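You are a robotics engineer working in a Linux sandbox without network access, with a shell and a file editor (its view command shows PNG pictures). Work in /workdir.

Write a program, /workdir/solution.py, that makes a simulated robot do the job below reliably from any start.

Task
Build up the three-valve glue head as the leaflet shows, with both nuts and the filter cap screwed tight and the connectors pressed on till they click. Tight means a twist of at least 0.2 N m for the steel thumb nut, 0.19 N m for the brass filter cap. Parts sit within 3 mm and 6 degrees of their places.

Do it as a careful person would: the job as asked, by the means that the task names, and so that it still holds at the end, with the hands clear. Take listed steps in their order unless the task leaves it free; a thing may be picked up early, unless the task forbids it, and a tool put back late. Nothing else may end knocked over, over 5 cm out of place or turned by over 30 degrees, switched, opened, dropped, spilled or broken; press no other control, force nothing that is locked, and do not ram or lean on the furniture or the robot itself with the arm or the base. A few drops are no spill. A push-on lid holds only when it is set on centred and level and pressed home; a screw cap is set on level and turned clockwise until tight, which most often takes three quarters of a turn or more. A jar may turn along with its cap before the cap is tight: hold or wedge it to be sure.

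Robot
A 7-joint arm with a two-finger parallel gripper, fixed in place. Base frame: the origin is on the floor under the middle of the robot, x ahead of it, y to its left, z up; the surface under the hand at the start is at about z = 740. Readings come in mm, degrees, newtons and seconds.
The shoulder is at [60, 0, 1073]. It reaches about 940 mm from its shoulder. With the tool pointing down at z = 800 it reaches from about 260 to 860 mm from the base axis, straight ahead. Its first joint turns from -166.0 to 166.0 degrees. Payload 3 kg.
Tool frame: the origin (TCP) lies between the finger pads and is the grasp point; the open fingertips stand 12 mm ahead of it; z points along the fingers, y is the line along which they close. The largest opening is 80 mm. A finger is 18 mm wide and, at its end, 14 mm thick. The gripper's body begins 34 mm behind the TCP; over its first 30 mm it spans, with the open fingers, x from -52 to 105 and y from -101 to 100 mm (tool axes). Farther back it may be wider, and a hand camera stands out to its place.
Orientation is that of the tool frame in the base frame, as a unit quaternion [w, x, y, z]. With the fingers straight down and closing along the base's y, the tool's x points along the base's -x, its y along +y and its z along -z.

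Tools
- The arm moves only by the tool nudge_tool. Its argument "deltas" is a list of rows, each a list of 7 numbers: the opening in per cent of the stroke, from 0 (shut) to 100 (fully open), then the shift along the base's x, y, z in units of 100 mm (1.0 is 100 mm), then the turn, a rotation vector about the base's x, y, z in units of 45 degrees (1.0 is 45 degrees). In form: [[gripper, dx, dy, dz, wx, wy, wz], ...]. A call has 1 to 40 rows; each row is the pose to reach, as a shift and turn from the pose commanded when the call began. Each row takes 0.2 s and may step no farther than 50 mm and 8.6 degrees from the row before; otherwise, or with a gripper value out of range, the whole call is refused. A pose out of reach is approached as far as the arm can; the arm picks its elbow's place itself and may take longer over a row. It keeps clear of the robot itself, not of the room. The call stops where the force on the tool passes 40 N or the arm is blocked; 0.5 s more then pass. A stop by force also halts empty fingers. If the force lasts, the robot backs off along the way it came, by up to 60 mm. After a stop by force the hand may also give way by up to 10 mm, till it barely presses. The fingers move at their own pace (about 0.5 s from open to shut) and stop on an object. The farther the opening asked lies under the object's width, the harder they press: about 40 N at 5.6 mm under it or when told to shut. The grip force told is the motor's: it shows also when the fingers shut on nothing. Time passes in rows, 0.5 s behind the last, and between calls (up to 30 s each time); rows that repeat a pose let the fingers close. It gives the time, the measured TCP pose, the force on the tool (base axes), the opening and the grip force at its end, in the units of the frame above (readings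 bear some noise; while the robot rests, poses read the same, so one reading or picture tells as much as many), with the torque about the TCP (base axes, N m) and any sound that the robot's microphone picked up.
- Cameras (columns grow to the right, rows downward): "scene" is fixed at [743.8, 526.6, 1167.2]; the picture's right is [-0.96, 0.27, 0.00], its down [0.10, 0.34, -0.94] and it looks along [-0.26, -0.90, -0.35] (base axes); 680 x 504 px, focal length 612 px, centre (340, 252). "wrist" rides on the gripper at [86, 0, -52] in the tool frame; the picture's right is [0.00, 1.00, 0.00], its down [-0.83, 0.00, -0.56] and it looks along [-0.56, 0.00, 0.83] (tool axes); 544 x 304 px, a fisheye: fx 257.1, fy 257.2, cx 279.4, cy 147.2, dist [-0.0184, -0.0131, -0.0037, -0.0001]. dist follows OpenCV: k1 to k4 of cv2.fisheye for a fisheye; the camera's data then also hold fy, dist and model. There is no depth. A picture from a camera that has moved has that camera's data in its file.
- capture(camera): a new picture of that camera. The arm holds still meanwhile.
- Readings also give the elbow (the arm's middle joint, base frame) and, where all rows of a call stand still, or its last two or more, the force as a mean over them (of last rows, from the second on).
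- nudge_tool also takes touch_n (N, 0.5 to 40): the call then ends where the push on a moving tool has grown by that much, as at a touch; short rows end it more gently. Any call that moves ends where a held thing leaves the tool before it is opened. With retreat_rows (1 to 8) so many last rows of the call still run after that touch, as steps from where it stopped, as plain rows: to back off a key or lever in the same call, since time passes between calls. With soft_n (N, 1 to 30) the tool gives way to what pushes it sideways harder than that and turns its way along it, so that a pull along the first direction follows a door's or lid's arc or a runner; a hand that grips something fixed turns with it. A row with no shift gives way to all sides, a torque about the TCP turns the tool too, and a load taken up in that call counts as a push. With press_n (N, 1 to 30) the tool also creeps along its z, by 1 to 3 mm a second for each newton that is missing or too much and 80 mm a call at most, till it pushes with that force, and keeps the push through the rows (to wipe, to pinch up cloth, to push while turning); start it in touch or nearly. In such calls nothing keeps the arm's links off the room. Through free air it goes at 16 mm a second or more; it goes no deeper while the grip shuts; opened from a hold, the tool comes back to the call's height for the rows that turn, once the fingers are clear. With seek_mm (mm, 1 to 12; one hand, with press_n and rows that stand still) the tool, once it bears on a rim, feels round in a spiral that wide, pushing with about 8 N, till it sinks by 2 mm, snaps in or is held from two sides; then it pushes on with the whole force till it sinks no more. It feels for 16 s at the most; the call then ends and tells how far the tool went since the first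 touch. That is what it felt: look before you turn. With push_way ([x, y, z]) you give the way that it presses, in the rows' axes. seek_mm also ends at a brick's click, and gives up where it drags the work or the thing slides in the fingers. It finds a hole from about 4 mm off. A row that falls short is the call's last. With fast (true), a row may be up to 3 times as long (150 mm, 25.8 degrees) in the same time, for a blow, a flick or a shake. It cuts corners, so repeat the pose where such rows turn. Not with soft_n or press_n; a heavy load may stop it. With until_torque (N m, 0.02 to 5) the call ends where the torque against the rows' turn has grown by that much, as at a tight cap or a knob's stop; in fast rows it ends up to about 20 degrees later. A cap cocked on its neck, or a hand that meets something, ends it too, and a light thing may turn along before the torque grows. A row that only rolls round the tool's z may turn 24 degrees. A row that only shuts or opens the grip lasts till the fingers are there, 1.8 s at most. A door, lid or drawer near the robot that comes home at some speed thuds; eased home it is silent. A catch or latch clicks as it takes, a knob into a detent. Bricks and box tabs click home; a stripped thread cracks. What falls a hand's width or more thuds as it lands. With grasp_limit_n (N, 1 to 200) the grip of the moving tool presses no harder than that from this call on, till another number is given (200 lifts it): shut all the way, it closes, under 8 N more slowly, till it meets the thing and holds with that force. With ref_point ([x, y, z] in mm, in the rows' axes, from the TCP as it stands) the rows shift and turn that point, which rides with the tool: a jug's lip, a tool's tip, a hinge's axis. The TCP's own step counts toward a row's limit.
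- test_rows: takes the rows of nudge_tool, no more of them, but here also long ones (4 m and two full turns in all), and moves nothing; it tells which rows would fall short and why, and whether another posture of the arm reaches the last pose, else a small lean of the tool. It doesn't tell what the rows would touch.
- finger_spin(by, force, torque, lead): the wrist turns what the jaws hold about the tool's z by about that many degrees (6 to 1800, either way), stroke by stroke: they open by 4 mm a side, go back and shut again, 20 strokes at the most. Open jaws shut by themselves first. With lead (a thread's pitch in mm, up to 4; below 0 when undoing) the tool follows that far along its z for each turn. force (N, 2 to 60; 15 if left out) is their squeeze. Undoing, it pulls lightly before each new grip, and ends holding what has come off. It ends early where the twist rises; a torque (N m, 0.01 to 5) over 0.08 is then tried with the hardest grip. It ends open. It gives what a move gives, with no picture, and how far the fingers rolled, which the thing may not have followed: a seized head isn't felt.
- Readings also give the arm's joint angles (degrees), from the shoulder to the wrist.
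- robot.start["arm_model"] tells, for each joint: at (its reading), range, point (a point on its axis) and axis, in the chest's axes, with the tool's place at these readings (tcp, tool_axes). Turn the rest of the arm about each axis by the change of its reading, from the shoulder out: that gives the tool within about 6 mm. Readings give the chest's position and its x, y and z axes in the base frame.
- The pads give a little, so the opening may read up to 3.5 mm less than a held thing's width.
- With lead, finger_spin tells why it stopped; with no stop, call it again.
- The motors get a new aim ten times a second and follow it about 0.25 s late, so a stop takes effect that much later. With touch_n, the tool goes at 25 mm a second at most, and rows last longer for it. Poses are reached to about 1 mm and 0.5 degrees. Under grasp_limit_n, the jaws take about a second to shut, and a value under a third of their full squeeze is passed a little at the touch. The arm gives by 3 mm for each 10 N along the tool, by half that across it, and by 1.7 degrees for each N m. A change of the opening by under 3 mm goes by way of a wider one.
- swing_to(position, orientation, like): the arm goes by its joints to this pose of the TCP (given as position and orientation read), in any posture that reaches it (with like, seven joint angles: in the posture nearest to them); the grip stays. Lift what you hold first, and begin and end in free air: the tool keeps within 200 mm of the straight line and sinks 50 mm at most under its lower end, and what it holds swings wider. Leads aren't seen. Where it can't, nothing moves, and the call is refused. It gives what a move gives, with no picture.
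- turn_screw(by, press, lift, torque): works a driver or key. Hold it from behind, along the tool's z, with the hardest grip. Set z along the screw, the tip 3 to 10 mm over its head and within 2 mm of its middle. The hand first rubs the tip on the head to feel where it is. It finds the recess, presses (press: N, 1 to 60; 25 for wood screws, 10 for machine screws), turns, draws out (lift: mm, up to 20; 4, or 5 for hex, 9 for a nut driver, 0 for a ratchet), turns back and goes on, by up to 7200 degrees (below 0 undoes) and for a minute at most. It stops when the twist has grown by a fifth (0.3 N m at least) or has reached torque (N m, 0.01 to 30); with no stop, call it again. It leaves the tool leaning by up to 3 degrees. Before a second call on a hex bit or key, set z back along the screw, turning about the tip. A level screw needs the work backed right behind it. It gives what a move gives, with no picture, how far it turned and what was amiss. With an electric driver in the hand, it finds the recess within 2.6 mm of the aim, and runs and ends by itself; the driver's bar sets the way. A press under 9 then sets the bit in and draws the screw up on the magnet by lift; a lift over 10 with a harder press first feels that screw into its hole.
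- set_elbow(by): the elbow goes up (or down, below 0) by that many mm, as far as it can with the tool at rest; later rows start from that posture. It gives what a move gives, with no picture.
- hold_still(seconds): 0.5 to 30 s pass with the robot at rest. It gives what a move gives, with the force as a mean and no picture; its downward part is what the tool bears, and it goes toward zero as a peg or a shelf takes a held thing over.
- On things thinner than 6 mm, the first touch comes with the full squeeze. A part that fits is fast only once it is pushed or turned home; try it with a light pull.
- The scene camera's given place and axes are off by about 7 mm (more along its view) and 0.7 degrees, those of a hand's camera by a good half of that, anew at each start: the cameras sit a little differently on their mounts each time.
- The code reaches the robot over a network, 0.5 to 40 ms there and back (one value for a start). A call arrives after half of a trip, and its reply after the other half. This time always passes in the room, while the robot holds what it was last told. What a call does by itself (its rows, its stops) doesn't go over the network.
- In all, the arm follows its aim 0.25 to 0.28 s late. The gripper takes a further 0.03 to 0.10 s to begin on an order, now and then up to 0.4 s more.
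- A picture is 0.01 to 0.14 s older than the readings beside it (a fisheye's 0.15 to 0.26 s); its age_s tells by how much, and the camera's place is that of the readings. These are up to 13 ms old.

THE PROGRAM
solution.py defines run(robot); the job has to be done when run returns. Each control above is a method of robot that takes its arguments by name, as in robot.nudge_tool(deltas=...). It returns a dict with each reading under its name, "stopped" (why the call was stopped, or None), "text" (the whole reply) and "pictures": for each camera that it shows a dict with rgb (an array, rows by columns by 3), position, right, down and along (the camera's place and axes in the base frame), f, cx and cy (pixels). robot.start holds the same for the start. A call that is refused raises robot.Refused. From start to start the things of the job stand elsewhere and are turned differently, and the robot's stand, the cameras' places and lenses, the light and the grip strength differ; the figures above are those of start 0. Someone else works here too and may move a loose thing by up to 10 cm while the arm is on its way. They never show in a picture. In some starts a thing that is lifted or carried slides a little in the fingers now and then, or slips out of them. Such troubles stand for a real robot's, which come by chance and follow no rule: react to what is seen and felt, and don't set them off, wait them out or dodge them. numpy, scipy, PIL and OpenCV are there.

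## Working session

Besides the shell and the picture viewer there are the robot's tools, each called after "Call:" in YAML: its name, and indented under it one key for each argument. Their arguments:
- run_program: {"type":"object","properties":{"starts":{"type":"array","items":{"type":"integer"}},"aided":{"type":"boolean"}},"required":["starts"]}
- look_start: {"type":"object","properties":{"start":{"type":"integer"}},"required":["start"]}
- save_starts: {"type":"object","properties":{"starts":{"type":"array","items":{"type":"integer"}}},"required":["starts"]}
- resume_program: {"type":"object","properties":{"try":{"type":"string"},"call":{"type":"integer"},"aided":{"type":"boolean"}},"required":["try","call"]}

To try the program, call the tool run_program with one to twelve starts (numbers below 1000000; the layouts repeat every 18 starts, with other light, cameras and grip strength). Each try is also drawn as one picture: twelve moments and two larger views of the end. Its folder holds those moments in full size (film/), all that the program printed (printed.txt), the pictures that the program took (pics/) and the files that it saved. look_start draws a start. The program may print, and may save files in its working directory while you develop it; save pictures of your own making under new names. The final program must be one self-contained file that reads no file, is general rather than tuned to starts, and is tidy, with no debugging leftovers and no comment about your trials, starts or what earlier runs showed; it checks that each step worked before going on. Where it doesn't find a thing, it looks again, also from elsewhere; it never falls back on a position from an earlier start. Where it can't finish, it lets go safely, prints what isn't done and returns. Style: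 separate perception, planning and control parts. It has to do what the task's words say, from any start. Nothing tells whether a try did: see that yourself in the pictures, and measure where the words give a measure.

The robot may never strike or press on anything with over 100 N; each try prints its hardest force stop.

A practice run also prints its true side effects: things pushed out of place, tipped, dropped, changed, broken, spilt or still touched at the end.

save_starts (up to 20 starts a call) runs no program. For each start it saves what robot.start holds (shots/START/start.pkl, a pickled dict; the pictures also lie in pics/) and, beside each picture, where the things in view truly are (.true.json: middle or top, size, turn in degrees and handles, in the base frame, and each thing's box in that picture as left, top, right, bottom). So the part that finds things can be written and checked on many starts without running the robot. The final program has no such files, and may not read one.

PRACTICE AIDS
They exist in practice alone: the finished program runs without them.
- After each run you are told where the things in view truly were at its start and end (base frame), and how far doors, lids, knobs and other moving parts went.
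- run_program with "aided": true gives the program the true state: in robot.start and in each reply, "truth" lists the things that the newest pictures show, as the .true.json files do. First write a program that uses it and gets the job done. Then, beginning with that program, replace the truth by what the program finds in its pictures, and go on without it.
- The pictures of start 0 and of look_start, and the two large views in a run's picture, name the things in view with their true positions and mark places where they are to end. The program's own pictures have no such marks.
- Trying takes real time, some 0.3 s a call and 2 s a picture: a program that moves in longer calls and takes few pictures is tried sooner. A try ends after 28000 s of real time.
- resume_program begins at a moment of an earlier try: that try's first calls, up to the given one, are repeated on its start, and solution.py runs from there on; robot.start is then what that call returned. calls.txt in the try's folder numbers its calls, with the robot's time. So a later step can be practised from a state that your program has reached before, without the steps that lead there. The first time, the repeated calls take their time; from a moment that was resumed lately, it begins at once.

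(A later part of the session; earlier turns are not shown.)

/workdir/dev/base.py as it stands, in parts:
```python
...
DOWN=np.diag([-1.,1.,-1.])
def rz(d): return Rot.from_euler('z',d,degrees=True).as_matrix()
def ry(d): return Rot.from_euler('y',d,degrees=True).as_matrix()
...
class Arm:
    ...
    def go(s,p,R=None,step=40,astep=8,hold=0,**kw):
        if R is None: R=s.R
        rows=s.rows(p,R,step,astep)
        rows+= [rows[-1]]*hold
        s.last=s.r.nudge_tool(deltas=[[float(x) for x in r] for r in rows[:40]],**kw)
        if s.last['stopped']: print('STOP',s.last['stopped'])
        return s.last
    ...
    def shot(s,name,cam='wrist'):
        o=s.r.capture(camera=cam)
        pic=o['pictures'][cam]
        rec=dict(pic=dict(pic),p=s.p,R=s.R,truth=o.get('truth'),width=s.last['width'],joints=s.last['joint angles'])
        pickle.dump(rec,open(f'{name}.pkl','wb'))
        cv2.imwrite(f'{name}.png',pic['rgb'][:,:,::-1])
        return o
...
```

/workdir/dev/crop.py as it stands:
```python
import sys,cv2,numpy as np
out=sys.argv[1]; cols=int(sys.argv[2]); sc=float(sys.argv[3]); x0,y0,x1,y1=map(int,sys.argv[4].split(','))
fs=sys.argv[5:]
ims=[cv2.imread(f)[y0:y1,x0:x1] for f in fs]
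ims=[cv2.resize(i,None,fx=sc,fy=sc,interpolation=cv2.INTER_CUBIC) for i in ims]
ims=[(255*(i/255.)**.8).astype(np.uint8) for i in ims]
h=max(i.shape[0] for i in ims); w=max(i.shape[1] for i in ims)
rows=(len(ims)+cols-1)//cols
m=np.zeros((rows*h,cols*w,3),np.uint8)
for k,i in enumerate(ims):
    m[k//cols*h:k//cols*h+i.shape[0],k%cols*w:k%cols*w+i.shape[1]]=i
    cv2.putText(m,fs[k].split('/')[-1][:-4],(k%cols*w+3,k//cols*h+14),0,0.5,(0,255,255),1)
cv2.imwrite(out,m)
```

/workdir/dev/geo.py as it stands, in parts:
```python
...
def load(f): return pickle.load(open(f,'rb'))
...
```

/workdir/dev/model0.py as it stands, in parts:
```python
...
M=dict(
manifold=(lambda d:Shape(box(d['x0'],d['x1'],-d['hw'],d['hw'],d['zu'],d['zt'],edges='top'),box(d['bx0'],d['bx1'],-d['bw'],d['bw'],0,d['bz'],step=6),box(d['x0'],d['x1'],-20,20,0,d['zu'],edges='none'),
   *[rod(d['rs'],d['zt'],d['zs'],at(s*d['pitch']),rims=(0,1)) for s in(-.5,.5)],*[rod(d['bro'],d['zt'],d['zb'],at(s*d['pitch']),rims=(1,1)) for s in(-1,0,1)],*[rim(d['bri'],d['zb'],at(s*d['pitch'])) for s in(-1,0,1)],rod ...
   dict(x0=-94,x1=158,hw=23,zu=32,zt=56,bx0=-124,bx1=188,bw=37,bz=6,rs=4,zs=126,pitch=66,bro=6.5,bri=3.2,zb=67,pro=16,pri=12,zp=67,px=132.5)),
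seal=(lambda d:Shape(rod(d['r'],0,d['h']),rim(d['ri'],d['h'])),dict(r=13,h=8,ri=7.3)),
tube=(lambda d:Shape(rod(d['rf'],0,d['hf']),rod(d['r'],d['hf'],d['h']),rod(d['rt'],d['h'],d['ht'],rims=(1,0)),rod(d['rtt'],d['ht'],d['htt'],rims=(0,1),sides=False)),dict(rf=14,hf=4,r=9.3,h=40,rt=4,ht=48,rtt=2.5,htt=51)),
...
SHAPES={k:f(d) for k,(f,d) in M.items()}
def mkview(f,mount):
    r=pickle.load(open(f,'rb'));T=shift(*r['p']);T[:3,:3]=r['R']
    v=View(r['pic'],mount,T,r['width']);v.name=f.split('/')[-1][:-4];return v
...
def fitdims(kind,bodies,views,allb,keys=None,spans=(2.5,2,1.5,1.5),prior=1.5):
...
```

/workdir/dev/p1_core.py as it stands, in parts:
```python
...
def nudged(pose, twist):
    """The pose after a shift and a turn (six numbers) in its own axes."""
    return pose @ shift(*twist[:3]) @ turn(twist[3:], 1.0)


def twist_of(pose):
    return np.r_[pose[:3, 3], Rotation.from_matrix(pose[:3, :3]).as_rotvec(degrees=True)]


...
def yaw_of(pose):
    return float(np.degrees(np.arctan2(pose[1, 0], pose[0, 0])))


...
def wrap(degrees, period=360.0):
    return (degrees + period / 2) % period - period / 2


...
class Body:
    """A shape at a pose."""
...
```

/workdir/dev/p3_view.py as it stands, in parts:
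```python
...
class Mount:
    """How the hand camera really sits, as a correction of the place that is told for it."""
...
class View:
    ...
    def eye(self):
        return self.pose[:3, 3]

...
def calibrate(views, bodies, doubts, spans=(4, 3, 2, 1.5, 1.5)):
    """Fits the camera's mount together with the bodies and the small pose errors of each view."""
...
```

View /workdir/view/m.png

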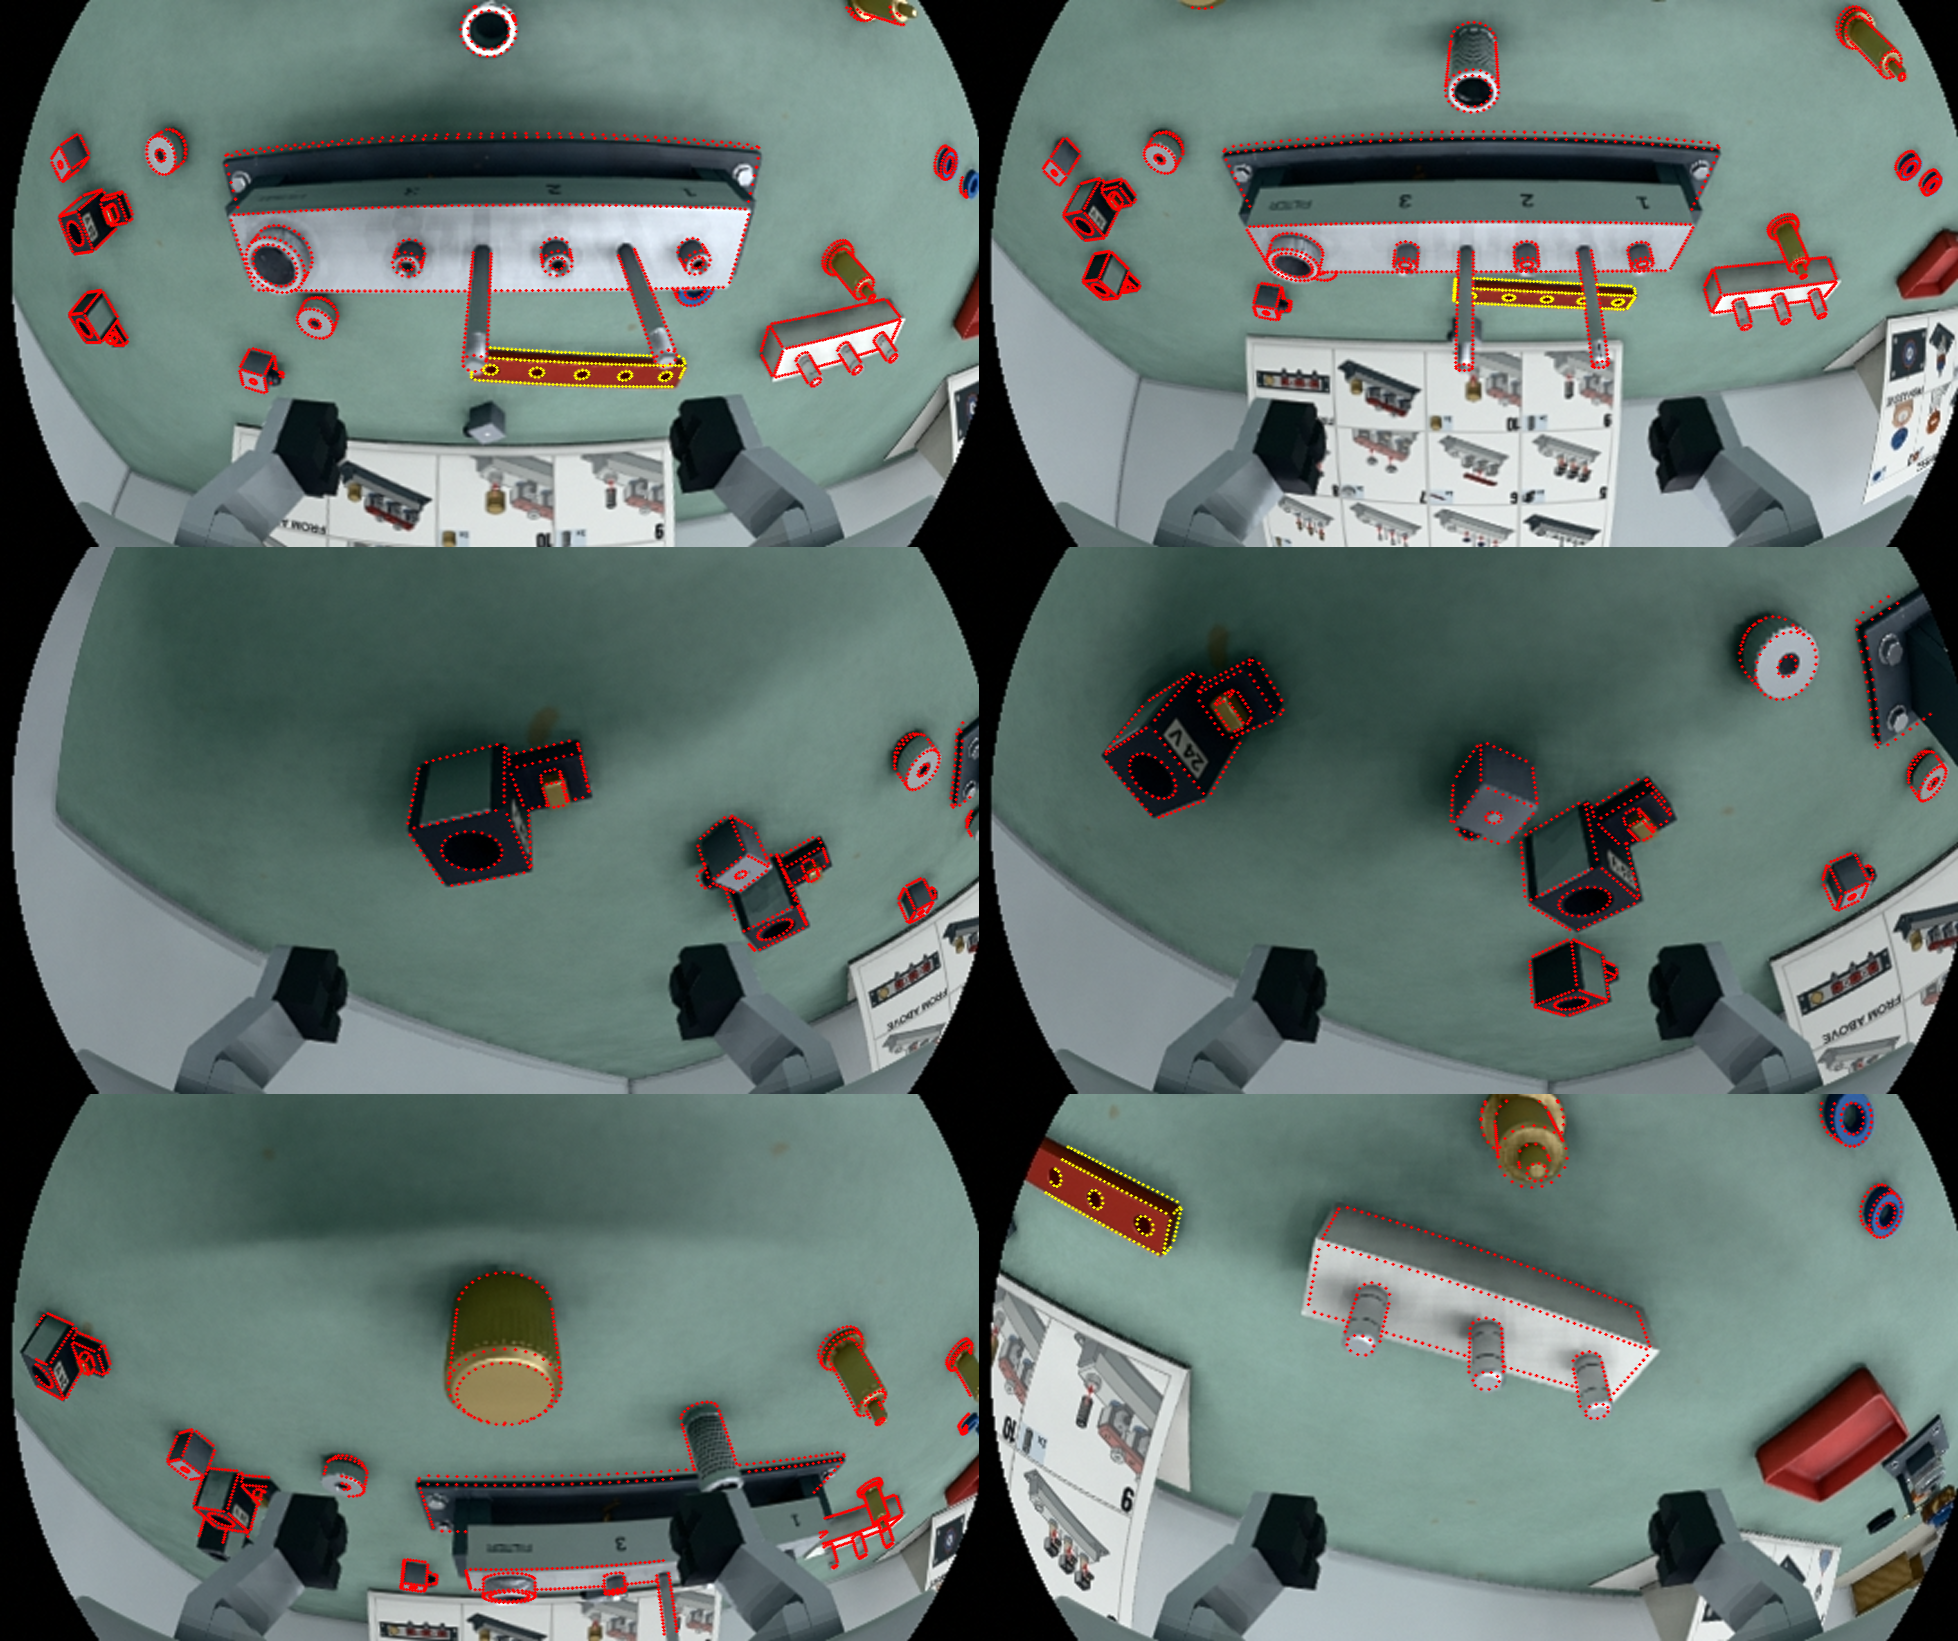

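```bash
cd /workdir/dev; cat > cal2.py <<'EOF'
from model0 import *
import model0
mount=Mount();mount.correction=nudged(np.eye(4),np.load('x0.npy')[:6])
views=[mkview(f,mount) for f in sorted(glob.glob('../runs/005_start0/*.pkl')) if not f.endswith(('s0.pkl','s1.pkl','s3.pkl'))]
M['manifold'][1].update(bw=35,bz=4,bx0=-124,bx1=188);M['rack'][1].update(l=69,w=17,h=30);M['plunger'][1].update(h0=26)
SHAPES.update({k:f(d) for k,(f,d) in M.items()})
B0=pickle.load(open('B0.pkl','rb'));B=[Body(k,p) for k,p in B0]
doubts=[[3,3,0,0,0,3 if b.kind in('manifold','coil','bar','connector','rack') else 0] for b in B]
for it in range(4):
    print(calibrate(views,B,doubts,(2,1.5)),twist_of(mount.correction),mount.zoom.round(4))
    for k in M: fitdims(k,[b for b in B if b.kind==k],views,B,spans=(2.5,1.5) if it<2 else (1.5,))
print(calibrate(views,B,doubts,(2,1.5)),twist_of(mount.correction),mount.zoom.round(4))
D=[]
for b,(k,p) in zip(B,B0): print(k,b.place-p[:3,3],round(wrap(yaw_of(b.pose)-yaw_of(p)),2));D.append(b.place-p[:3,3])
print(np.mean(D[1:17],0),np.std(D[1:17],0))
W=np.array([twist_of(v.wobble) for v in views]);print(W.std(0)*10)
pickle.dump(([(b.kind,b.pose) for b in B],{k:d for k,(f,d) in M.items()},mount.correction,mount.zoom),open('B1.pkl','wb'))
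EOF
time python3 cal2.py | tail -40
```

```text
filter {'r': 10.14, 'h': 46.28, 'ri': 7.89}
bar {'l': 78.88, 'w': 11.83, 'h': 9.77, 'ra': 4.66, 'rb': 5.08, 'p': 32.52}
plunger {'r': 5.96, 'h0': 24.7, 'h': 48.51, 'rt': 4.4, 'ht': 49.5}
rack {'l': 69.16, 'w': 17.98, 'h': 28.7}
0.8039625548077826 [-0.8  -1.43  0.55 -0.61 -0.08  0.3 ] 1.0005
manifold {'x0': -93.1, 'x1': 157.21, 'hw': 23.15, 'zu': 32.0, 'zt': 56.47, 'bx0': -123.92, 'bx1': 187.85, 'bw': 34.36, 'bz': 1.95, 'rs': 3.88, 'zs': 126.37, 'pitch': 65.08, 'bro': 6.28, 'bri': 3.57, 'zb': 67.82, 'pro': 15.61, 'pri': 11.38, 'zp': 67.96, 'px': 131.94}
seal {'r': 12.86, 'h': 8.07, 'ri': 7.41}
tube {'rf': 13.68, 'hf': 6.14, 'r': 9.36, 'h': 39.28, 'rt': 3.86, 'ht': 48.0, 'rtt': 1.76, 'htt': 50.7}
coil {'w': 16.73, 'l': 16.75, 'h': 34.2, 'ri': 10.06, 'lw': 10.78, 'ly': -42.69, 'lh': 9.82, 'tw': 6.12, 'ty': -30.91, 'tt': 3.74, 'th': 15.76}
connector {'w': 10.59, 'l': 10.62, 'h': 23.83, 'ri': 1.53, 'gr': 6.55, 'gl': 17.0, 'gz': 14.18, 'gr2': 5.0, 'gl2': 20.09}
nut {'r': 13.41, 'h': 15.21, 'h0': 5.76, 'r0': 8.58, 'ri': 4.13}
cap {'r': 19.87, 'h': 39.71, 'rt': 16.61, 'ht': 43.05}
filter {'r': 10.13, 'h': 46.28, 'ri': 7.89}
bar {'l': 78.88, 'w': 11.84, 'h': 9.72, 'ra': 4.66, 'rb': 5.07, 'p': 32.52}
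plunger {'r': 5.96, 'h0': 24.61, 'h': 48.51, 'rt': 4.38, 'ht': 49.34}
rack {'l': 69.23, 'w': 17.99, 'h': 28.53}
0.8059079143160605 [-0.79 -1.44  0.6  -0.61 -0.08  0.3 ] 1.0004
manifold [-0.08 -0.09  0.  ] -0.01
seal [ 0.79 -0.11  0.  ] 0.0
plunger [-0.21 -0.02 -0.  ] -0.0
tube [0.45 0.15 0.  ] -0.0
coil [0.72 0.54 0.  ] 0.14
seal [0.18 0.3  0.  ] 0.0
plunger [ 0.7   0.32 -0.  ] -0.0
tube [ 0.21 -0.33 -0.  ] 0.0
coil [0.47 0.37 0.  ] -0.18
seal [0.36 0.01 0.  ] 0.0
plunger [ 0.4  -0.41 -0.  ] -0.0
tube [0.36 0.13 0.  ] -0.0
coil [0.42 0.34 0.  ] 0.31
bar [0.1  0.08 0.  ] -0.34
filter [ 0.98 -0.44  0.  ] 0.0
connector [0.54 0.69 0.  ] -1.31
connector [0.57 0.51 0.  ] -0.13
nut [-0.15 -0.35 -0.  ] -0.0
nut [ 0.13  0.21 -0.  ] -0.0
cap [-0.03 -0.85 -0.  ] -0.0
rack [ 0.14 -0.53 -0.  ] 0.11
[0.44 0.13 0.  ] [0.28 0.33 0.  ]
[0.63 1.01 0.75 0.29 0.15 0.2 ]
real	0m22.514s
user	0m26.343s
sys	0m1.797s
```

```bash
cd /workdir; cat > solution.py <<'EOF'
import sys,os,time
sys.path.insert(0,'/workdir/dev')
from base import *
def run(robot):
    a=Arm(robot)
    s=robot.start['pictures']['scene']
    o=np.array(s['position']);r=np.array(s['right']);d=np.array(s['down']);al=np.array(s['along'])
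    R=np.array([r,np.cross(d,r),d]).T
    u,_,v=np.linalg.svd(R);R=u@v
    p=o+al*400+d*60
    for k,(y,g) in enumerate(((0,100),(90,100),(90,35),(-90,35))):
        a.grip=g
        if k==3: a.go(p,R,hold=3)
        x=a.go(p,R@rz(y),hold=4);print(x['position'],x['joint angles'],x['width'])
        a.shot(f'h{k}','scene')
    a.go(p,R,hold=3)
    a.grip=100
    a.go([600,0,900],DOWN)
    def test(p,R):
        d=np.array(p)-a.p;w=Rot.from_matrix(R@a.R.T).as_rotvec(degrees=True)
        t=time.time();x=robot.test_rows(deltas=[[100,*map(float,d/100),*map(float,w/45)]]);print(p,round(time.time()-t,2),x)
    test([850,0,755],DOWN)
    test([865,0,755],DOWN)
    a.go([600,0,900],rz(90)@DOWN);x=a.go([600,0,900],rz(179)@DOWN);print(x['text'])
    for r_,t in ((850,0),(900,20),(920,30),(935,40),(945,45),(950,45)):
        test([r_,0,755],ry(-t)@rz(179)@DOWN)
EOF
```

```text
(no output)
```

Call:
run_program:
  starts: [0]
  aided: true

```text
start 0: the program ran to its end; ended at 27 s after 21 calls; force stops 0; side effects: none; picture: runs/006_start0/film.png
truly, at the start (base frame, mm): small blue seal middle [692.0, -70.0, 744.0], turned 132.0 degrees; plunger needle middle [780.0, -203.0, 769.0], turned -127.0 degrees; core tube middle [529.0, -101.0, 766.0], turned 118.0 degrees; black valve coil middle [258.0, -564.0, 757.0], turned 138.0 degrees; small blue seal middle [612.0, -310.0, 744.0], turned -180.0 degrees; plunger needle middle [752.0, -239.0, 769.0], turned -127.0 degrees; core tube middle [684.0, -208.0, 766.0], turned 31.0 degrees; black valve coil middle [283.0, -696.0, 757.0], turned 52.0 degrees; small blue seal middle [742.0, -37.0, 744.0], turned 156.0 degrees; plunger needle middle [725.0, -274.0, 769.0], turned -127.0 degrees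; core tube middle [422.0, -202.0, 766.0], turned -174.0 degrees; black valve coil middle [100.0, -513.0, 757.0], turned 112.0 degrees; red clamp bar middle [615.0, -411.0, 745.0], turned -141.0 degrees; short filter screen middle [409.0, -290.0, 763.0], turned -26.0 degrees; grey connector middle [443.0, -589.0, 752.0], turned 120.0 degrees; grey connector middle [207.0, -543.0, 752.0], turned -24.0 degrees
truly, at the end (base frame, mm): small blue seal middle [692.0, -70.0, 744.0], turned 132.0 degrees; plunger needle middle [780.0, -203.0, 769.0], turned -127.0 degrees; core tube middle [529.0, -101.0, 766.0], turned 118.0 degrees; black valve coil middle [258.0, -564.0, 757.0], turned 138.0 degrees; small blue seal middle [612.0, -310.0, 744.0], turned -180.0 degrees; plunger needle middle [752.0, -239.0, 769.0], turned -127.0 degrees; core tube middle [684.0, -208.0, 766.0], turned 31.0 degrees; black valve coil middle [283.0, -696.0, 757.0], turned 52.0 degrees; small blue seal middle [742.0, -37.0, 744.0], turned 156.0 degrees; plunger needle middle [725.0, -274.0, 769.0], turned -127.0 degrees; core tube middle [422.0, -202.0, 766.0], turned -174.0 degrees; black valve coil middle [100.0, -513.0, 757.0], turned 112.0 degrees; red clamp bar middle [615.0, -411.0, 745.0], turned -141.0 degrees; short filter screen middle [409.0, -290.0, 763.0], turned -26.0 degrees; grey connector middle [443.0, -589.0, 752.0], turned 120.0 degrees; grey connector middle [207.0, -543.0, 752.0], turned -24.0 degrees
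ilt': 0, 'foot_top_z': [740.0, 764.0]}], 'pictures': {}}
[950, 0, 755] 0.47 {'stopped': None, 'text': 'every row is in reach', 'every row is in reach': '', 'truth': [{'name': 'small blue seal', 'centre': [692.0, -70.0, 744.0], 'size': [26.0, 26.0, 8.0], 'yaw': 132.0, 'tilt': 0, 'foot_top_z': [740.0, 748.0]}, {'name': 'plunger needle', 'centre': [780.0, -203.0, 769.0], 'size': [12.0, 12.0, 50.0], 'yaw': -127.0, 'tilt': 0, 'foot_top_z': [744.0, 794.0]}, {'name': 'core tube', 'centre': [529.0, -101.0, 766.0], 'size': [28.0, 28.0, 51.0], 'yaw': 118.0, 'tilt': 0, 'foot_top_z': [740.0, 791.0]}, {'name': 'black valve coil', 'centre': [258.0, -564.0, 757.0], 'size': [34.0, 60.0, 34.0], 'yaw': 138.0, 'tilt': 0, 'foot_top_z': [740.0, 774.0]}, {'name': 'small blue seal', 'centre': [612.0, -310.0, 744.0], 'size': [26.0, 26.0, 8.0], 'yaw': -180.0, 'tilt': 0, 'foot_top_z': [740.0, 748.0]}, {'name': 'plunger needle', 'centre': [752.0, -239.0, 769.0], 'size': [12.0, 12.0, 50.0], 'yaw': -127.0, 'tilt': 0, 'foot_top_z': [744.0, 794.0]}, {'name': 'core tube', 'centre': [684.0, -208.0, 766.0], 'size': [28.0, 28.0, 51.0], 'yaw': 31.0, 'tilt': 0, 'foot_top_z': [740.0, 791.0]}, {'name': 'small blue seal', 'centre': [742.0, -37.0, 744.0], 'size': [26.0, 26.0, 8.0], 'yaw': 156.0, 'tilt': 0, 'foot_top_z': [740.0, 748.0]}, {'name': 'plunger needle', 'centre': [725.0, -274.0, 769.0], 'size': [12.0, 12.0, 50.0], 'yaw': -127.0, 'tilt': 0, 'foot_top_z': [744.0, 794.0]}, {'name': 'core tube', 'centre': [422.0, -202.0, 766.0], 'size': [28.0, 28.0, 51.0], 'yaw': -174.0, 'tilt': 0, 'foot_top_z': [740.0, 791.0]}, {'name': 'black valve coil', 'centre': [100.0, -513.0, 757.0], 'size': [34.0, 60.0, 34.0], 'yaw': 112.0, 'tilt': 0, 'foot_top_z': [740.0, 774.0]}, {'name': 'red clamp bar', 'centre': [615.0, -411.0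, 745.0], 'size': [158.0, 24.0, 10.0], 'yaw': -141.0, 'tilt': 0, 'foot_top_z': [740.0, 750.0]}, {'name': 'short filter screen', 'centre': [409.0, -290.0, 763.0], 'size': [22.0, 22.0, 46.0], 'yaw': -26.0, 'tilt': 0, 'foot_top_z': [740.0, 786.0]}, {'name': 'grey connector', 'centre': [443.0, -589.0, 752.0], 'size': [22.0, 32.0, 24.0], 'yaw': 120.0, 'tilt': 0, 'foot_top_z': [740.0, 764.0]}, {'name': 'grey connector', 'centre': [207.0, -543.0, 752.0], 'size': [22.0, 32.0, 24.0], 'yaw': -24.0, 'tilt': 0, 'foot_top_z': [740.0, 764.0]}, {'name': 'grey connector', 'centre': [601.0, -502.0, 752.0], 'size': [22.0, 32.0, 24.0], 'yaw': -14.0, 'tilt': 0, 'foot_top_z': [740.0, 764.0]}], 'pictures': {}}
```

```bash
cd /workdir; sed "s/'truth.*//" runs/006_start0/printed.txt | cut -c1-400; python3 dev/crop.py view/m.png 2 2 100,0,580,400 runs/006_start0/h{0,1,2,3}.png
```

```text
[648.0, 190.3, 970.2] [6.0, 14.8, 9.5, 118.3, 24.1, 38.9, 13.1] 80.0
[645.7, 182.6, 971.0] [14.7, 13.8, -0.2, 119.1, 28.2, 39.6, 99.7] 80.0
[646.5, 185.8, 970.2] [14.8, 14.3, -0.1, 118.4, 28.2, 40.1, 100.0] 27.6
[647.2, 186.0, 970.3] [-4.7, 15.1, 20.1, 119.0, 20.8, 38.0, -75.0] 27.6
[850, 0, 755] 0.64 {'stopped': None, 'text': 'every row is in reach', 'every row is in reach': '', 
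[865, 0, 755] 0.35 {'stopped': None, 'text': 'would fall short: row 1 (row 1: the arm is stretched; short by 6.0 mm and 0.0 degrees; no clear posture reaches the last pose from here; it does with the tool turned by [0.0, -30.0, 0.0] degrees about the base axes)', 'would fall short': 'row 1 (row 1: the arm is stretched; short by 6.0 mm and 0.0 degrees; no clear posture reaches the last pose from he
t: 27.0
position: [599.9, 0.1, 900.8]
orientation: [-0.001, 1.0, -0.01, 0.003]
wrist_force: [0.3, 0.3, -0.9]
torque: [-0.01, -0.04, 0.0]
width: 79.9
finger_force: 0.2
joint angles: [-21.7, 14.1, 21.5, 129.4, -8.2, 37.5, -173.1]
elbow: [209.3, -29.7, 1361.6]
joints allow a turn about the tool's z of: [300.0, -70.0]
chest position: [-0.1, 0.0, 1073.1]
chest axes: [[1.0, 0.0, 0.0], [0.0, 1.0, 0.0], [0.0, 0.0, 1.0]]
[850, 0, 755] 0.62 {'stopped': None, 'text': 'every row is in reach', 'every row is in reach': '', 
[900, 0, 755] 0.14 {'stopped': None, 'text': 'every row is in reach', 'every row is in reach': '', 
[920, 0, 755] 0.14 {'stopped': None, 'text': 'every row is in reach', 'every row is in reach': '', 
[935, 0, 755] 0.14 {'stopped': None, 'text': 'every row is in reach', 'every row is in reach': '', 
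[945, 0, 755] 0.15 {'stopped': None, 'text': 'every row is in reach', 'every row is in reach': '', 
[950, 0, 755] 0.47 {'stopped': None, 'text': 'every row is in reach', 'every row is in reach': '', 
```

View /workdir/view/m.png

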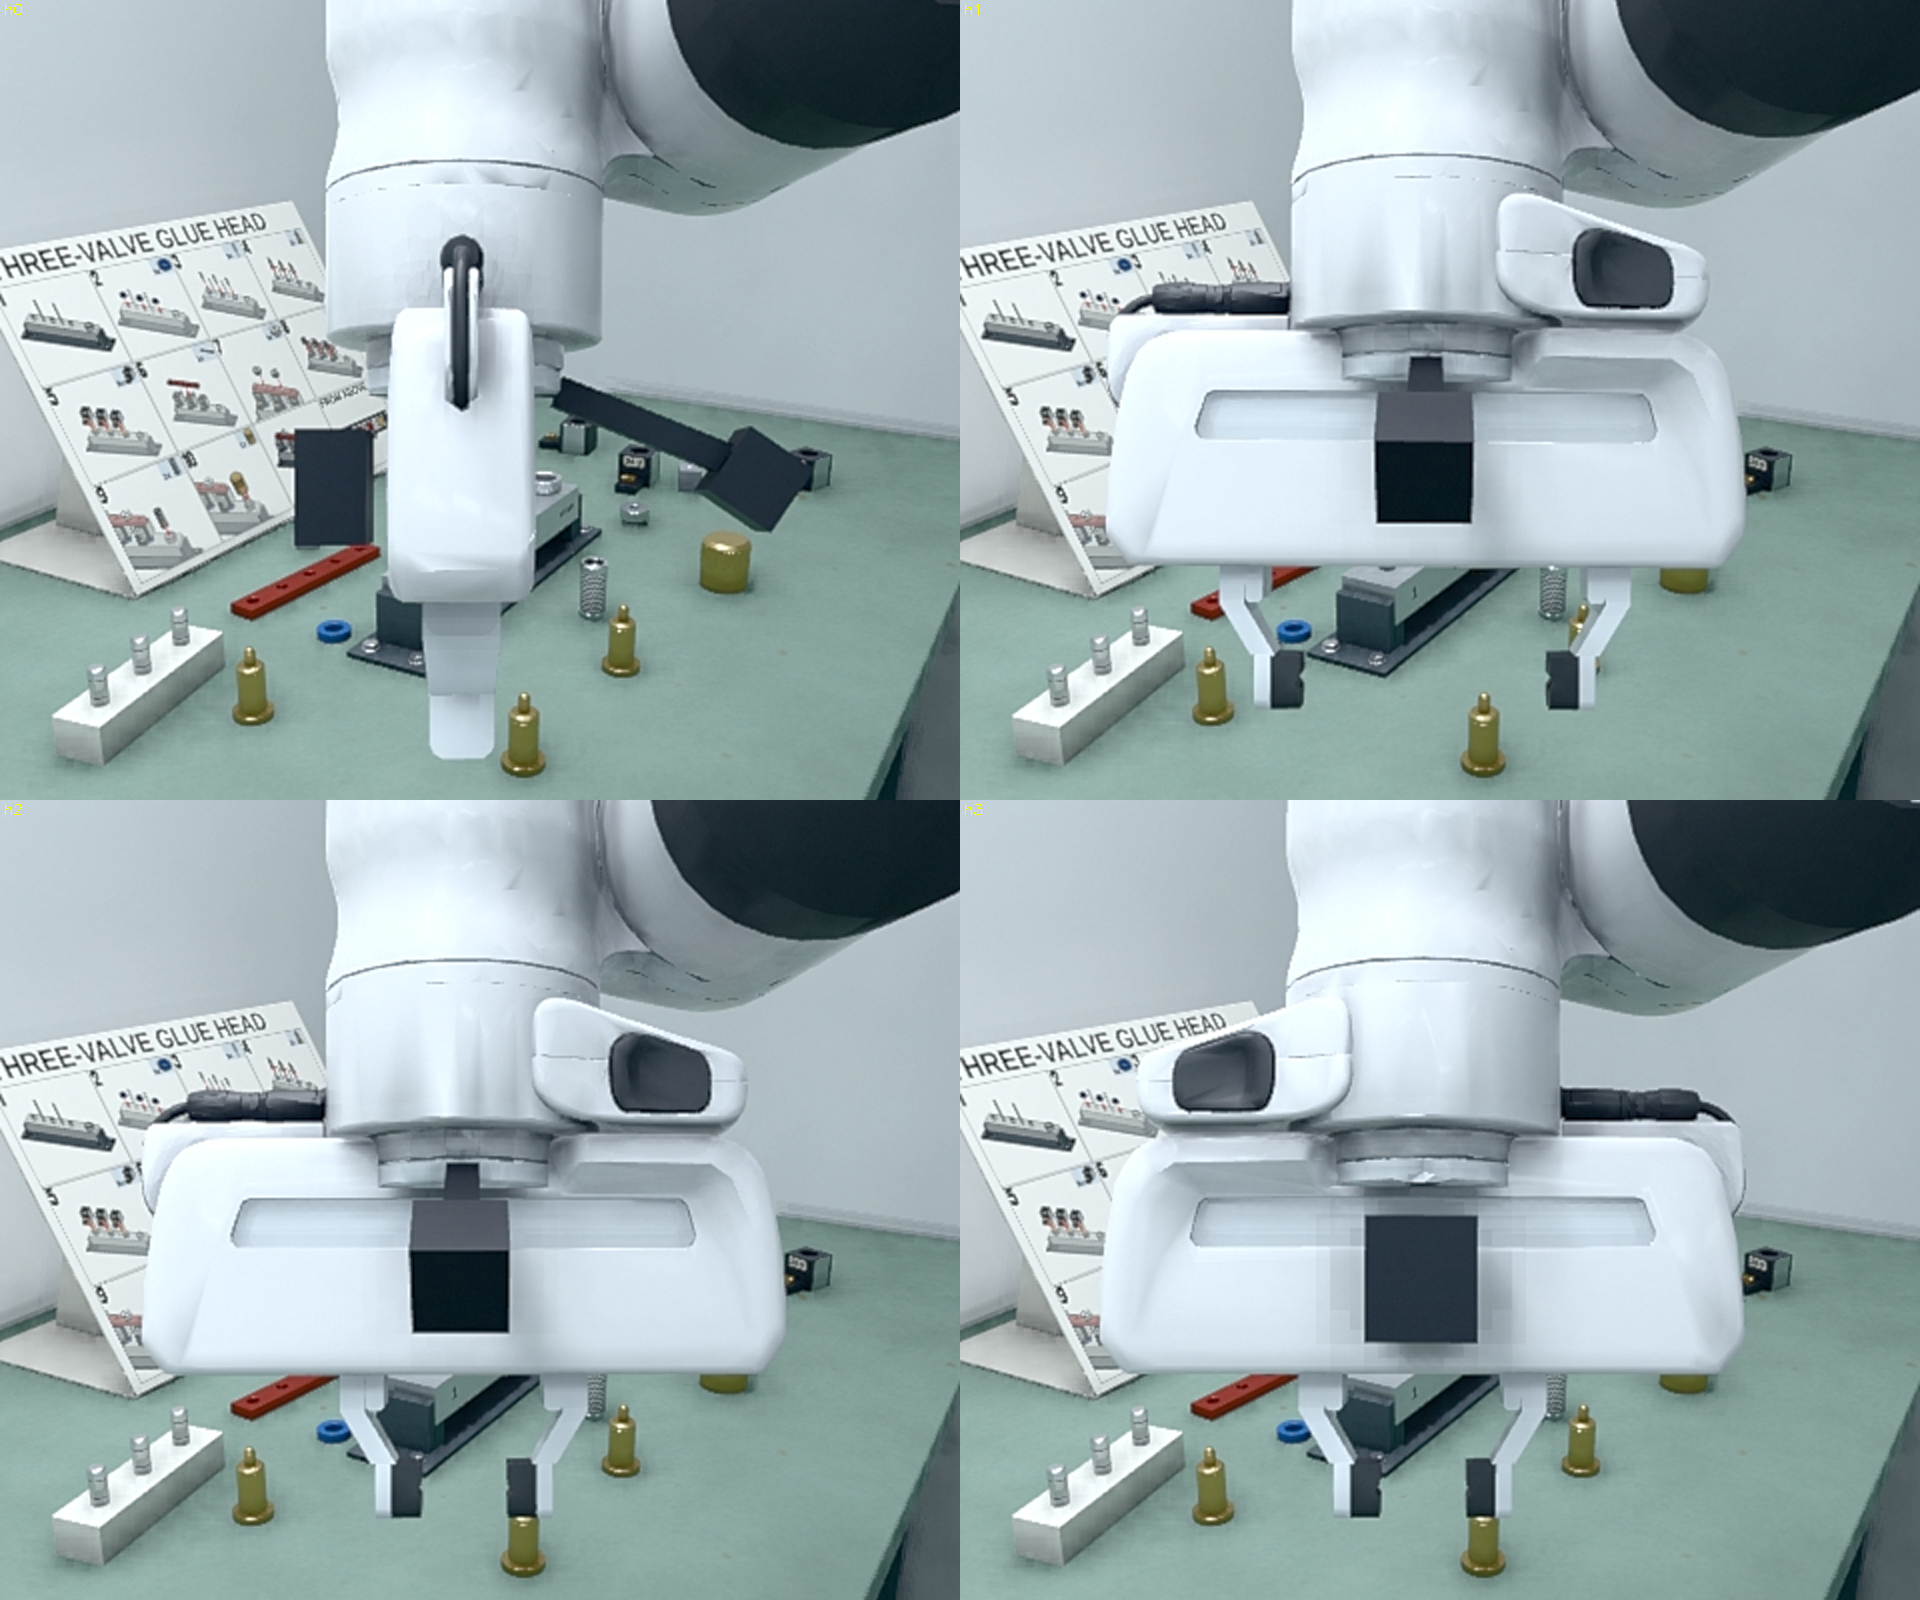

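```bash
cd /workdir; cat > solution.py <<'EOF'
import sys,os,time
sys.path.insert(0,'/workdir/dev')
from base import *
np.set_printoptions(precision=2,suppress=True)
O=np.array([496.93,-337.94,740]);RM=rz(-135)
def W(x,y,z): return O+RM@np.array([x,y,z],float)
def L(p): return RM.T@(np.array(p)-O)
def run(robot):
    a=Arm(robot)
    def exact(p,R,n=3):
        for i in range(n):
            a.go(p,R,hold=1)
            e=a.p-p;w=Rot.from_matrix(a.R@R.T).as_rotvec(degrees=True)
            print('   err',e,w)
            if np.linalg.norm(e)<.25 and np.linalg.norm(w)<.15:break
    R=rz(-45+90)@DOWN
    a.grip=35
    exact(W(0,0,200),R,5)
    for d in ([.3,0,0],[.3,0,0],[.3,0,0],[-.3,0,0],[-.3,0,0],[0,.5,0],[0,-.5,0],[0,1,0],[0,-1,0],[2,0,0],[-2,0,0],[0,0,-5],[0,0,-10],[0,0,-20],[0,0,20],[0,0,15],[0,0,0],[0,0,0]):
        p=a.p;R0=a.R;t=a.last['t'];a.last=robot.nudge_tool(deltas=[[35,*[x/100 for x in d],0,0,0]]*2)
        print(d,a.p-p-d,Rot.from_matrix(a.R@R0.T).as_rotvec(degrees=True),round(a.last['t']-t,2))
    for yaw,tilt in ((90,0),(90,6),(90+30,0),(90+38,0),(90+44,0),(90+50,0),(0,0)):
        R=rz(-45+yaw)@ry(-tilt)@DOWN
        exact(W(0,0,135 if yaw else 150),R)
        p=a.p;t=time.time()
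        o=a.go(W(0,0,70 if yaw else 128),R,step=2,touch_n=3)
        print(yaw,tilt,L(a.p),o['wrist_force'],o['torque'],round(time.time()-t,1),o['t'])
        if yaw==90 and tilt==0: print(o['text']);a.shot('touch','scene')
        a.go(W(0,0,150))
EOF
```

```text
(no output)
```

Call:
run_program:
  starts: [0]
  aided: true

```text
start 0: the program ran to its end; ended at 96 s after 59 calls; force stops 0; side effects: none; picture: runs/007_start0/film.png
truly, at the start (base frame, mm): small blue seal middle [692.0, -70.0, 744.0], turned 132.0 degrees; plunger needle middle [780.0, -203.0, 769.0], turned -127.0 degrees; core tube middle [529.0, -101.0, 766.0], turned 118.0 degrees; black valve coil middle [258.0, -564.0, 757.0], turned 138.0 degrees; small blue seal middle [612.0, -310.0, 744.0], turned -180.0 degrees; plunger needle middle [752.0, -239.0, 769.0], turned -127.0 degrees; core tube middle [684.0, -208.0, 766.0], turned 31.0 degrees; black valve coil middle [283.0, -696.0, 757.0], turned 52.0 degrees; small blue seal middle [742.0, -37.0, 744.0], turned 156.0 degrees; plunger needle middle [725.0, -274.0, 769.0], turned -127.0 degrees; core tube middle [422.0, -202.0, 766.0], turned -174.0 degrees; black valve coil middle [100.0, -513.0, 757.0], turned 112.0 degrees; red clamp bar middle [615.0, -411.0, 745.0], turned -141.0 degrees; short filter screen middle [409.0, -290.0, 763.0], turned -26.0 degrees; grey connector middle [443.0, -589.0, 752.0], turned 120.0 degrees; grey connector middle [207.0, -543.0, 752.0], turned -24.0 degrees
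truly, at the end (base frame, mm): small blue seal middle [692.0, -70.0, 744.0], turned 132.0 degrees; plunger needle middle [780.0, -203.0, 769.0], turned -127.0 degrees; core tube middle [529.0, -101.0, 766.0], turned 118.0 degrees; black valve coil middle [258.0, -564.0, 757.0], turned 138.0 degrees; small blue seal middle [612.0, -310.0, 744.0], turned -180.0 degrees; plunger needle middle [752.0, -239.0, 769.0], turned -127.0 degrees; core tube middle [684.0, -208.0, 766.0], turned 31.0 degrees; black valve coil middle [283.0, -696.0, 757.0], turned 52.0 degrees; small blue seal middle [742.0, -37.0, 744.0], turned 156.0 degrees; plunger needle middle [725.0, -274.0, 769.0], turned -127.0 degrees; core tube middle [422.0, -202.0, 766.0], turned -174.0 degrees; black valve coil middle [100.0, -513.0, 757.0], turned 112.0 degrees; red clamp bar middle [615.0, -411.0, 745.0], turned -141.0 degrees; short filter screen middle [409.0, -290.0, 763.0], turned -26.0 degrees; grey connector middle [443.0, -589.0, 752.0], turned 120.0 degrees; grey connector middle [207.0, -543.0, 752.0], turned -24.0 degrees
-0.7, 1.3] [0.01, -0.02, 0.03] 3.8 32.4
t: 32.4
position: [495.8, -338.3, 821.9]
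orientation: [-0.001, -0.383, 0.924, 0.0]
wrist_force: [0.1, -0.7, 1.3]
torque: [0.01, -0.02, 0.03]
width: 27.7
finger_force: 0.0
joint angles: [-22.7, 25.5, -14.3, 126.3, 12.3, 29.5, -91.4]
elbow: [244.1, -99.7, 1322.5]
joints allow a turn about the tool's z of: [240.0, -160.0]
chest position: [-0.1, 0.0, 1073.1]
chest axes: [[1.0, 0.0, 0.0], [0.0, 1.0, 0.0], [0.0, 0.0, 1.0]]
stopped in row 29: the force on the tool changed by as much as was asked; the commanded pose now lies on the row's line, as far along as the tool got
   err [ 0.67 -0.66 -0.5 ] [-0.05  0.16 -0.39]
   err [-0.03  0.44  0.5 ] [-0.07  0.14  0.12]
   err [-0.63 -0.56 -0.5 ] [ 0.35 -0.56  0.11]
STOP stopped in row 31: the force on the tool changed by as much as was asked; the commanded pose now lies on the row's line, as far along as the tool got
90 6 [-0.01  0.94 78.8 ] [-0.5, 0.8, -0.1] [0.03, 0.0, -0.01] 3.1 43.0
   err [-0.53  1.94  0.2 ] [0.09 0.07 0.21]
   err [ 0.77 -0.06  0.3 ] [ 0.02  0.16 -0.37]
   err [ 0.37 -0.66 -0.8 ] [-0.13 -0.39  0.05]
STOP stopped in row 29: the force on the tool changed by as much as was asked; the commanded pose now lies on the row's line, as far along as the tool got
120 0 [ 0.63  0.45 82.1 ] [-0.8, 0.1, 0.7] [-0.02, -0.08, 0.02] 4.0 53.7
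   err [ 0.87  2.84 -0.3 ] [-0.16  0.01 -0.06]
   err [-0.63 -0.16  0.2 ] [ 0.4  -0.11 -0.13]
   err [ 0.17 -0.36 -0.2 ] [-0.16  0.01  0.35]
128 0 [ 0.49 -0.26 68.4 ] [-0.8, -0.4, -0.2] [-0.01, 0.01, -0.01] 3.4 64.6
   err [ 1.47 -1.36 -0.1 ] [ 0.    0.16 -0.13]
   err [-0.23  0.04  0.1 ] [-0.08  0.08  0.35]
   err [-0.33  0.14  1.1 ] [-0.08  0.08 -0.3 ]
134 0 [-1.99  0.94 70.5 ] [0.2, -0.8, -0.5] [-0.01, 0.01, 0.0] 3.7 75.8
   err [0.07 0.74 0.5 ] [ 0.25 -0.07  0.11]
   err [0.17 1.64 0.6 ] [-0.16 -0.01 -0.06]
   err [-0.43 -0.36 -0.3 ] [-0.25  0.07  0.11]
STOP stopped in row 27: the force on the tool changed by as much as was asked; the commanded pose now lies on the row's line, as far along as the tool got
140 0 [-0.01 -0.47 89.4 ] [0.5, 0.2, 0.8] [0.01, 0.01, -0.01] 2.6 85.5
   err [ 1.07 -1.16  1.7 ] [ 0.27 -0.24 -0.54]
   err [ 0.27  0.24 -0.5 ] [-0.3  -0.12 -0.03]
   err [0.57 0.14 0.5 ] [-0.19  0.45  0.48]
STOP stopped in row 10: the force on the tool changed by as much as was asked; the commanded pose now lies on the row's line, as far along as the tool got
0 0 [  0.98   1.08 134.1 ] [-0.4, 0.2, 0.6] [-0.02, 0.0, -0.01] 1.3 95.4
```

```bash
cd /workdir; cat $(ls -d runs/* | tail -1)/printed.txt | cut -c1-250
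```

```text
   err [ 1.27  3.94 -1.5 ] [-0.04  0.11  0.03]
   err [-0.43 -1.36  0.  ] [-0.04  0.11  0.03]
   err [-0.43 -1.26  0.  ] [-0.04  0.11  0.03]
   err [ 0.07 -0.46  1.  ] [ 0.37 -0.59  0.03]
   err [ 0.17 -0.16 -0.2 ] [-0.04  0.11  0.03]
[0.3, 0, 0] [-0.2  0.   0.1] [0. 0. 0.] 0.9
[0.3, 0, 0] [-0.6  0.   0.9] [0. 0. 0.] 1.0
[0.3, 0, 0] [-0.4  0.   0. ] [0. 0. 0.] 0.9
[-0.3, 0, 0] [0.4 0.  0. ] [0. 0. 0.] 0.9
[-0.3, 0, 0] [-0.5  0.2 -1.1] [0. 0. 0.] 0.9
[0, 0.5, 0] [ 0.  -0.5  0. ] [0. 0. 0.] 1.0
[0, -0.5, 0] [0.  0.5 0. ] [0. 0. 0.] 0.9
[0, 1, 0] [-0.6  0.2  0. ] [0. 0. 0.] 1.0
[0, -1, 0] [ 0.7 -0.3 -0.1] [0. 0. 0.] 0.9
[2, 0, 0] [0.5 0.7 0.3] [0. 0. 0.] 0.9
[-2, 0, 0] [ 0.1  0.2 -0.2] [0. 0. 0.] 1.0
[0, 0, -5] [-1.2 -0.6  1.1] [0. 0. 0.] 0.9
[0, 0, -10] [ 0.1 -0.9 -0.9] [0. 0. 0.] 0.9
[0, 0, -20] [ 0.7  0.  -1.1] [0. 0. 0.] 1.0
[0, 0, 20] [ 0.6 -0.9 -0.3] [0. 0. 0.] 0.9
[0, 0, 15] [-0.9  1.4  0.2] [0. 0. 0.] 0.9
[0, 0, 0] [0.1 0.  0. ] [0. 0. 0.] 1.0
[0, 0, 0] [0. 0. 0.] [0. 0. 0.] 0.9
   err [ 2.97 -0.16  1.7 ] [-0.04  0.11  0.03]
   err [-1.63  0.34 -0.6 ] [-0.04  0.11  0.03]
   err [ 0.37 -0.46  0.5 ] [-0.04  0.11  0.03]
STOP stopped in row 29: the force on the tool changed by as much as was asked; the commanded pose now lies on the row's line, as far along as the tool got
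90 0 [ 1.05 -0.54 81.9 ] [0.1, -0.7, 1.3] [0.01, -0.02, 0.03] 3.8 32.4
t: 32.4
position: [495.8, -338.3, 821.9]
orientation: [-0.001, -0.383, 0.924, 0.0]
wrist_force: [0.1, -0.7, 1.3]
torque: [0.01, -0.02, 0.03]
width: 27.7
finger_force: 0.0
joint angles: [-22.7, 25.5, -14.3, 126.3, 12.3, 29.5, -91.4]
elbow: [244.1, -99.7, 1322.5]
joints allow a turn about the tool's z of: [240.0, -160.0]
chest position: [-0.1, 0.0, 1073.1]
chest axes: [[1.0, 0.0, 0.0], [0.0, 1.0, 0.0], [0.0, 0.0, 1.0]]
stopped in row 29: the force on the tool changed by as much as was asked; the commanded pose now lies on the row's line, as far along as the tool got
   err [ 0.67 -0.66 -0.5 ] [-0.05  0.16 -0.39]
   err [-0.03  0.44  0.5 ] [-0.07  0.14  0.12]
   err [-0.63 -0.56 -0.5 ] [ 0.35 -0.56  0.11]
STOP stopped in row 31: the force on the tool changed by as much as was asked; the commanded pose now lies on the row's line, as far along as the tool got
90 6 [-0.01  0.94 78.8 ] [-0.5, 0.8, -0.1] [0.03, 0.0, -0.01] 3.1 43.0
   err [-0.53  1.94  0.2 ] [0.09 0.07 0.21]
   err [ 0.77 -0.06  0.3 ] [ 0.02  0.16 -0.37]
   err [ 0.37 -0.66 -0.8 ] [-0.13 -0.39  0.05]
STOP stopped in row 29: the force on the tool changed by as much as was asked; the commanded pose now lies on the row's line, as far along as the tool got
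120 0 [ 0.63  0.45 82.1 ] [-0.8, 0.1, 0.7] [-0.02, -0.08, 0.02] 4.0 53.7
   err [ 0.87  2.84 -0.3 ] [-0.16  0.01 -0.06]
   err [-0.63 -0.16  0.2 ] [ 0.4  -0.11 -0.13]
   err [ 0.17 -0.36 -0.2 ] [-0.16  0.01  0.35]
128 0 [ 0.49 -0.26 68.4 ] [-0.8, -0.4, -0.2] [-0.01, 0.01, -0.01] 3.4 64.6
   err [ 1.47 -1.36 -0.1 ] [ 0.    0.16 -0.13]
   err [-0.23  0.04  0.1 ] [-0.08  0.08  0.35]
   err [-0.33  0.14  1.1 ] [-0.08  0.08 -0.3 ]
134 0 [-1.99  0.94 70.5 ] [0.2, -0.8, -0.5] [-0.01, 0.01, 0.0] 3.7 75.8
   err [0.07 0.74 0.5 ] [ 0.25 -0.07  0.11]
   err [0.17 1.64 0.6 ] [-0.16 -0.01 -0.06]
   err [-0.43 -0.36 -0.3 ] [-0.25  0.07  0.11]
STOP stopped in row 27: the force on the tool changed by as much as was asked; the commanded pose now lies on the row's line, as far along as the tool got
140 0 [-0.01 -0.47 89.4 ] [0.5, 0.2, 0.8] [0.01, 0.01, -0.01] 2.6 85.5
   err [ 1.07 -1.16  1.7 ] [ 0.27 -0.24 -0.54]
   err [ 0.27  0.24 -0.5 ] [-0.3  -0.12 -0.03]
   err [0.57 0.14 0.5 ] [-0.19  0.45  0.48]
STOP stopped in row 10: the force on the tool changed by as much as was asked; the commanded pose now lies on the row's line, as far along as the tool got
0 0 [  0.98   1.08 134.1 ] [-0.4, 0.2, 0.6] [-0.02, 0.0, -0.01] 1.3 95.4
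```

```bash
cd /workdir; cat > solution.py <<'EOF'
import sys,os,time
sys.path.insert(0,'/workdir/dev')
from base import *
np.set_printoptions(precision=2,suppress=True)
O=np.array([496.93,-337.94,740]);RM=rz(-135)
def W(x,y,z): return O+RM@np.array([x,y,z],float)
def run(robot):
    a=Arm(robot)
    R=rz(-45+90)@DOWN
    a.go(W(0,0,200),R,hold=2)
    p0=a.p;R0=a.R;c=np.zeros(6);log=[]
    def step(d,n=1,**kw):
        nonlocal c
        d=np.array(d,float);c=c+d
        a.last=robot.nudge_tool(deltas=[[100,*map(float,d[:3]/100*k/n),*map(float,d[3:]/45*k/n)] for k in range(1,n+1)]+[[100,*map(float,d[:3]/100),*map(float,d[3:]/45)]],**kw)
        m=np.r_[a.p-p0,Rot.from_matrix(a.R@R0.T).as_rotvec(degrees=True)]
        print(c,m,a.last['joint angles'],a.last['t'])
    for ax in (0,1,2):
        for s in (1,)*8+(-1,)*8: step(np.eye(6)[ax]*.4*s)
    for s in (1,)*6+(-1,)*6: step(np.eye(6)[3]*.15*s)
    for s in (-1,)*5+(1,)*5: step(np.eye(6)[2]*8*s,4)
    for s in (-1,)*5+(1,)*5: step(np.eye(6)[2]*8*s,4,touch_n=5)
EOF
```

```text
(no output)
```

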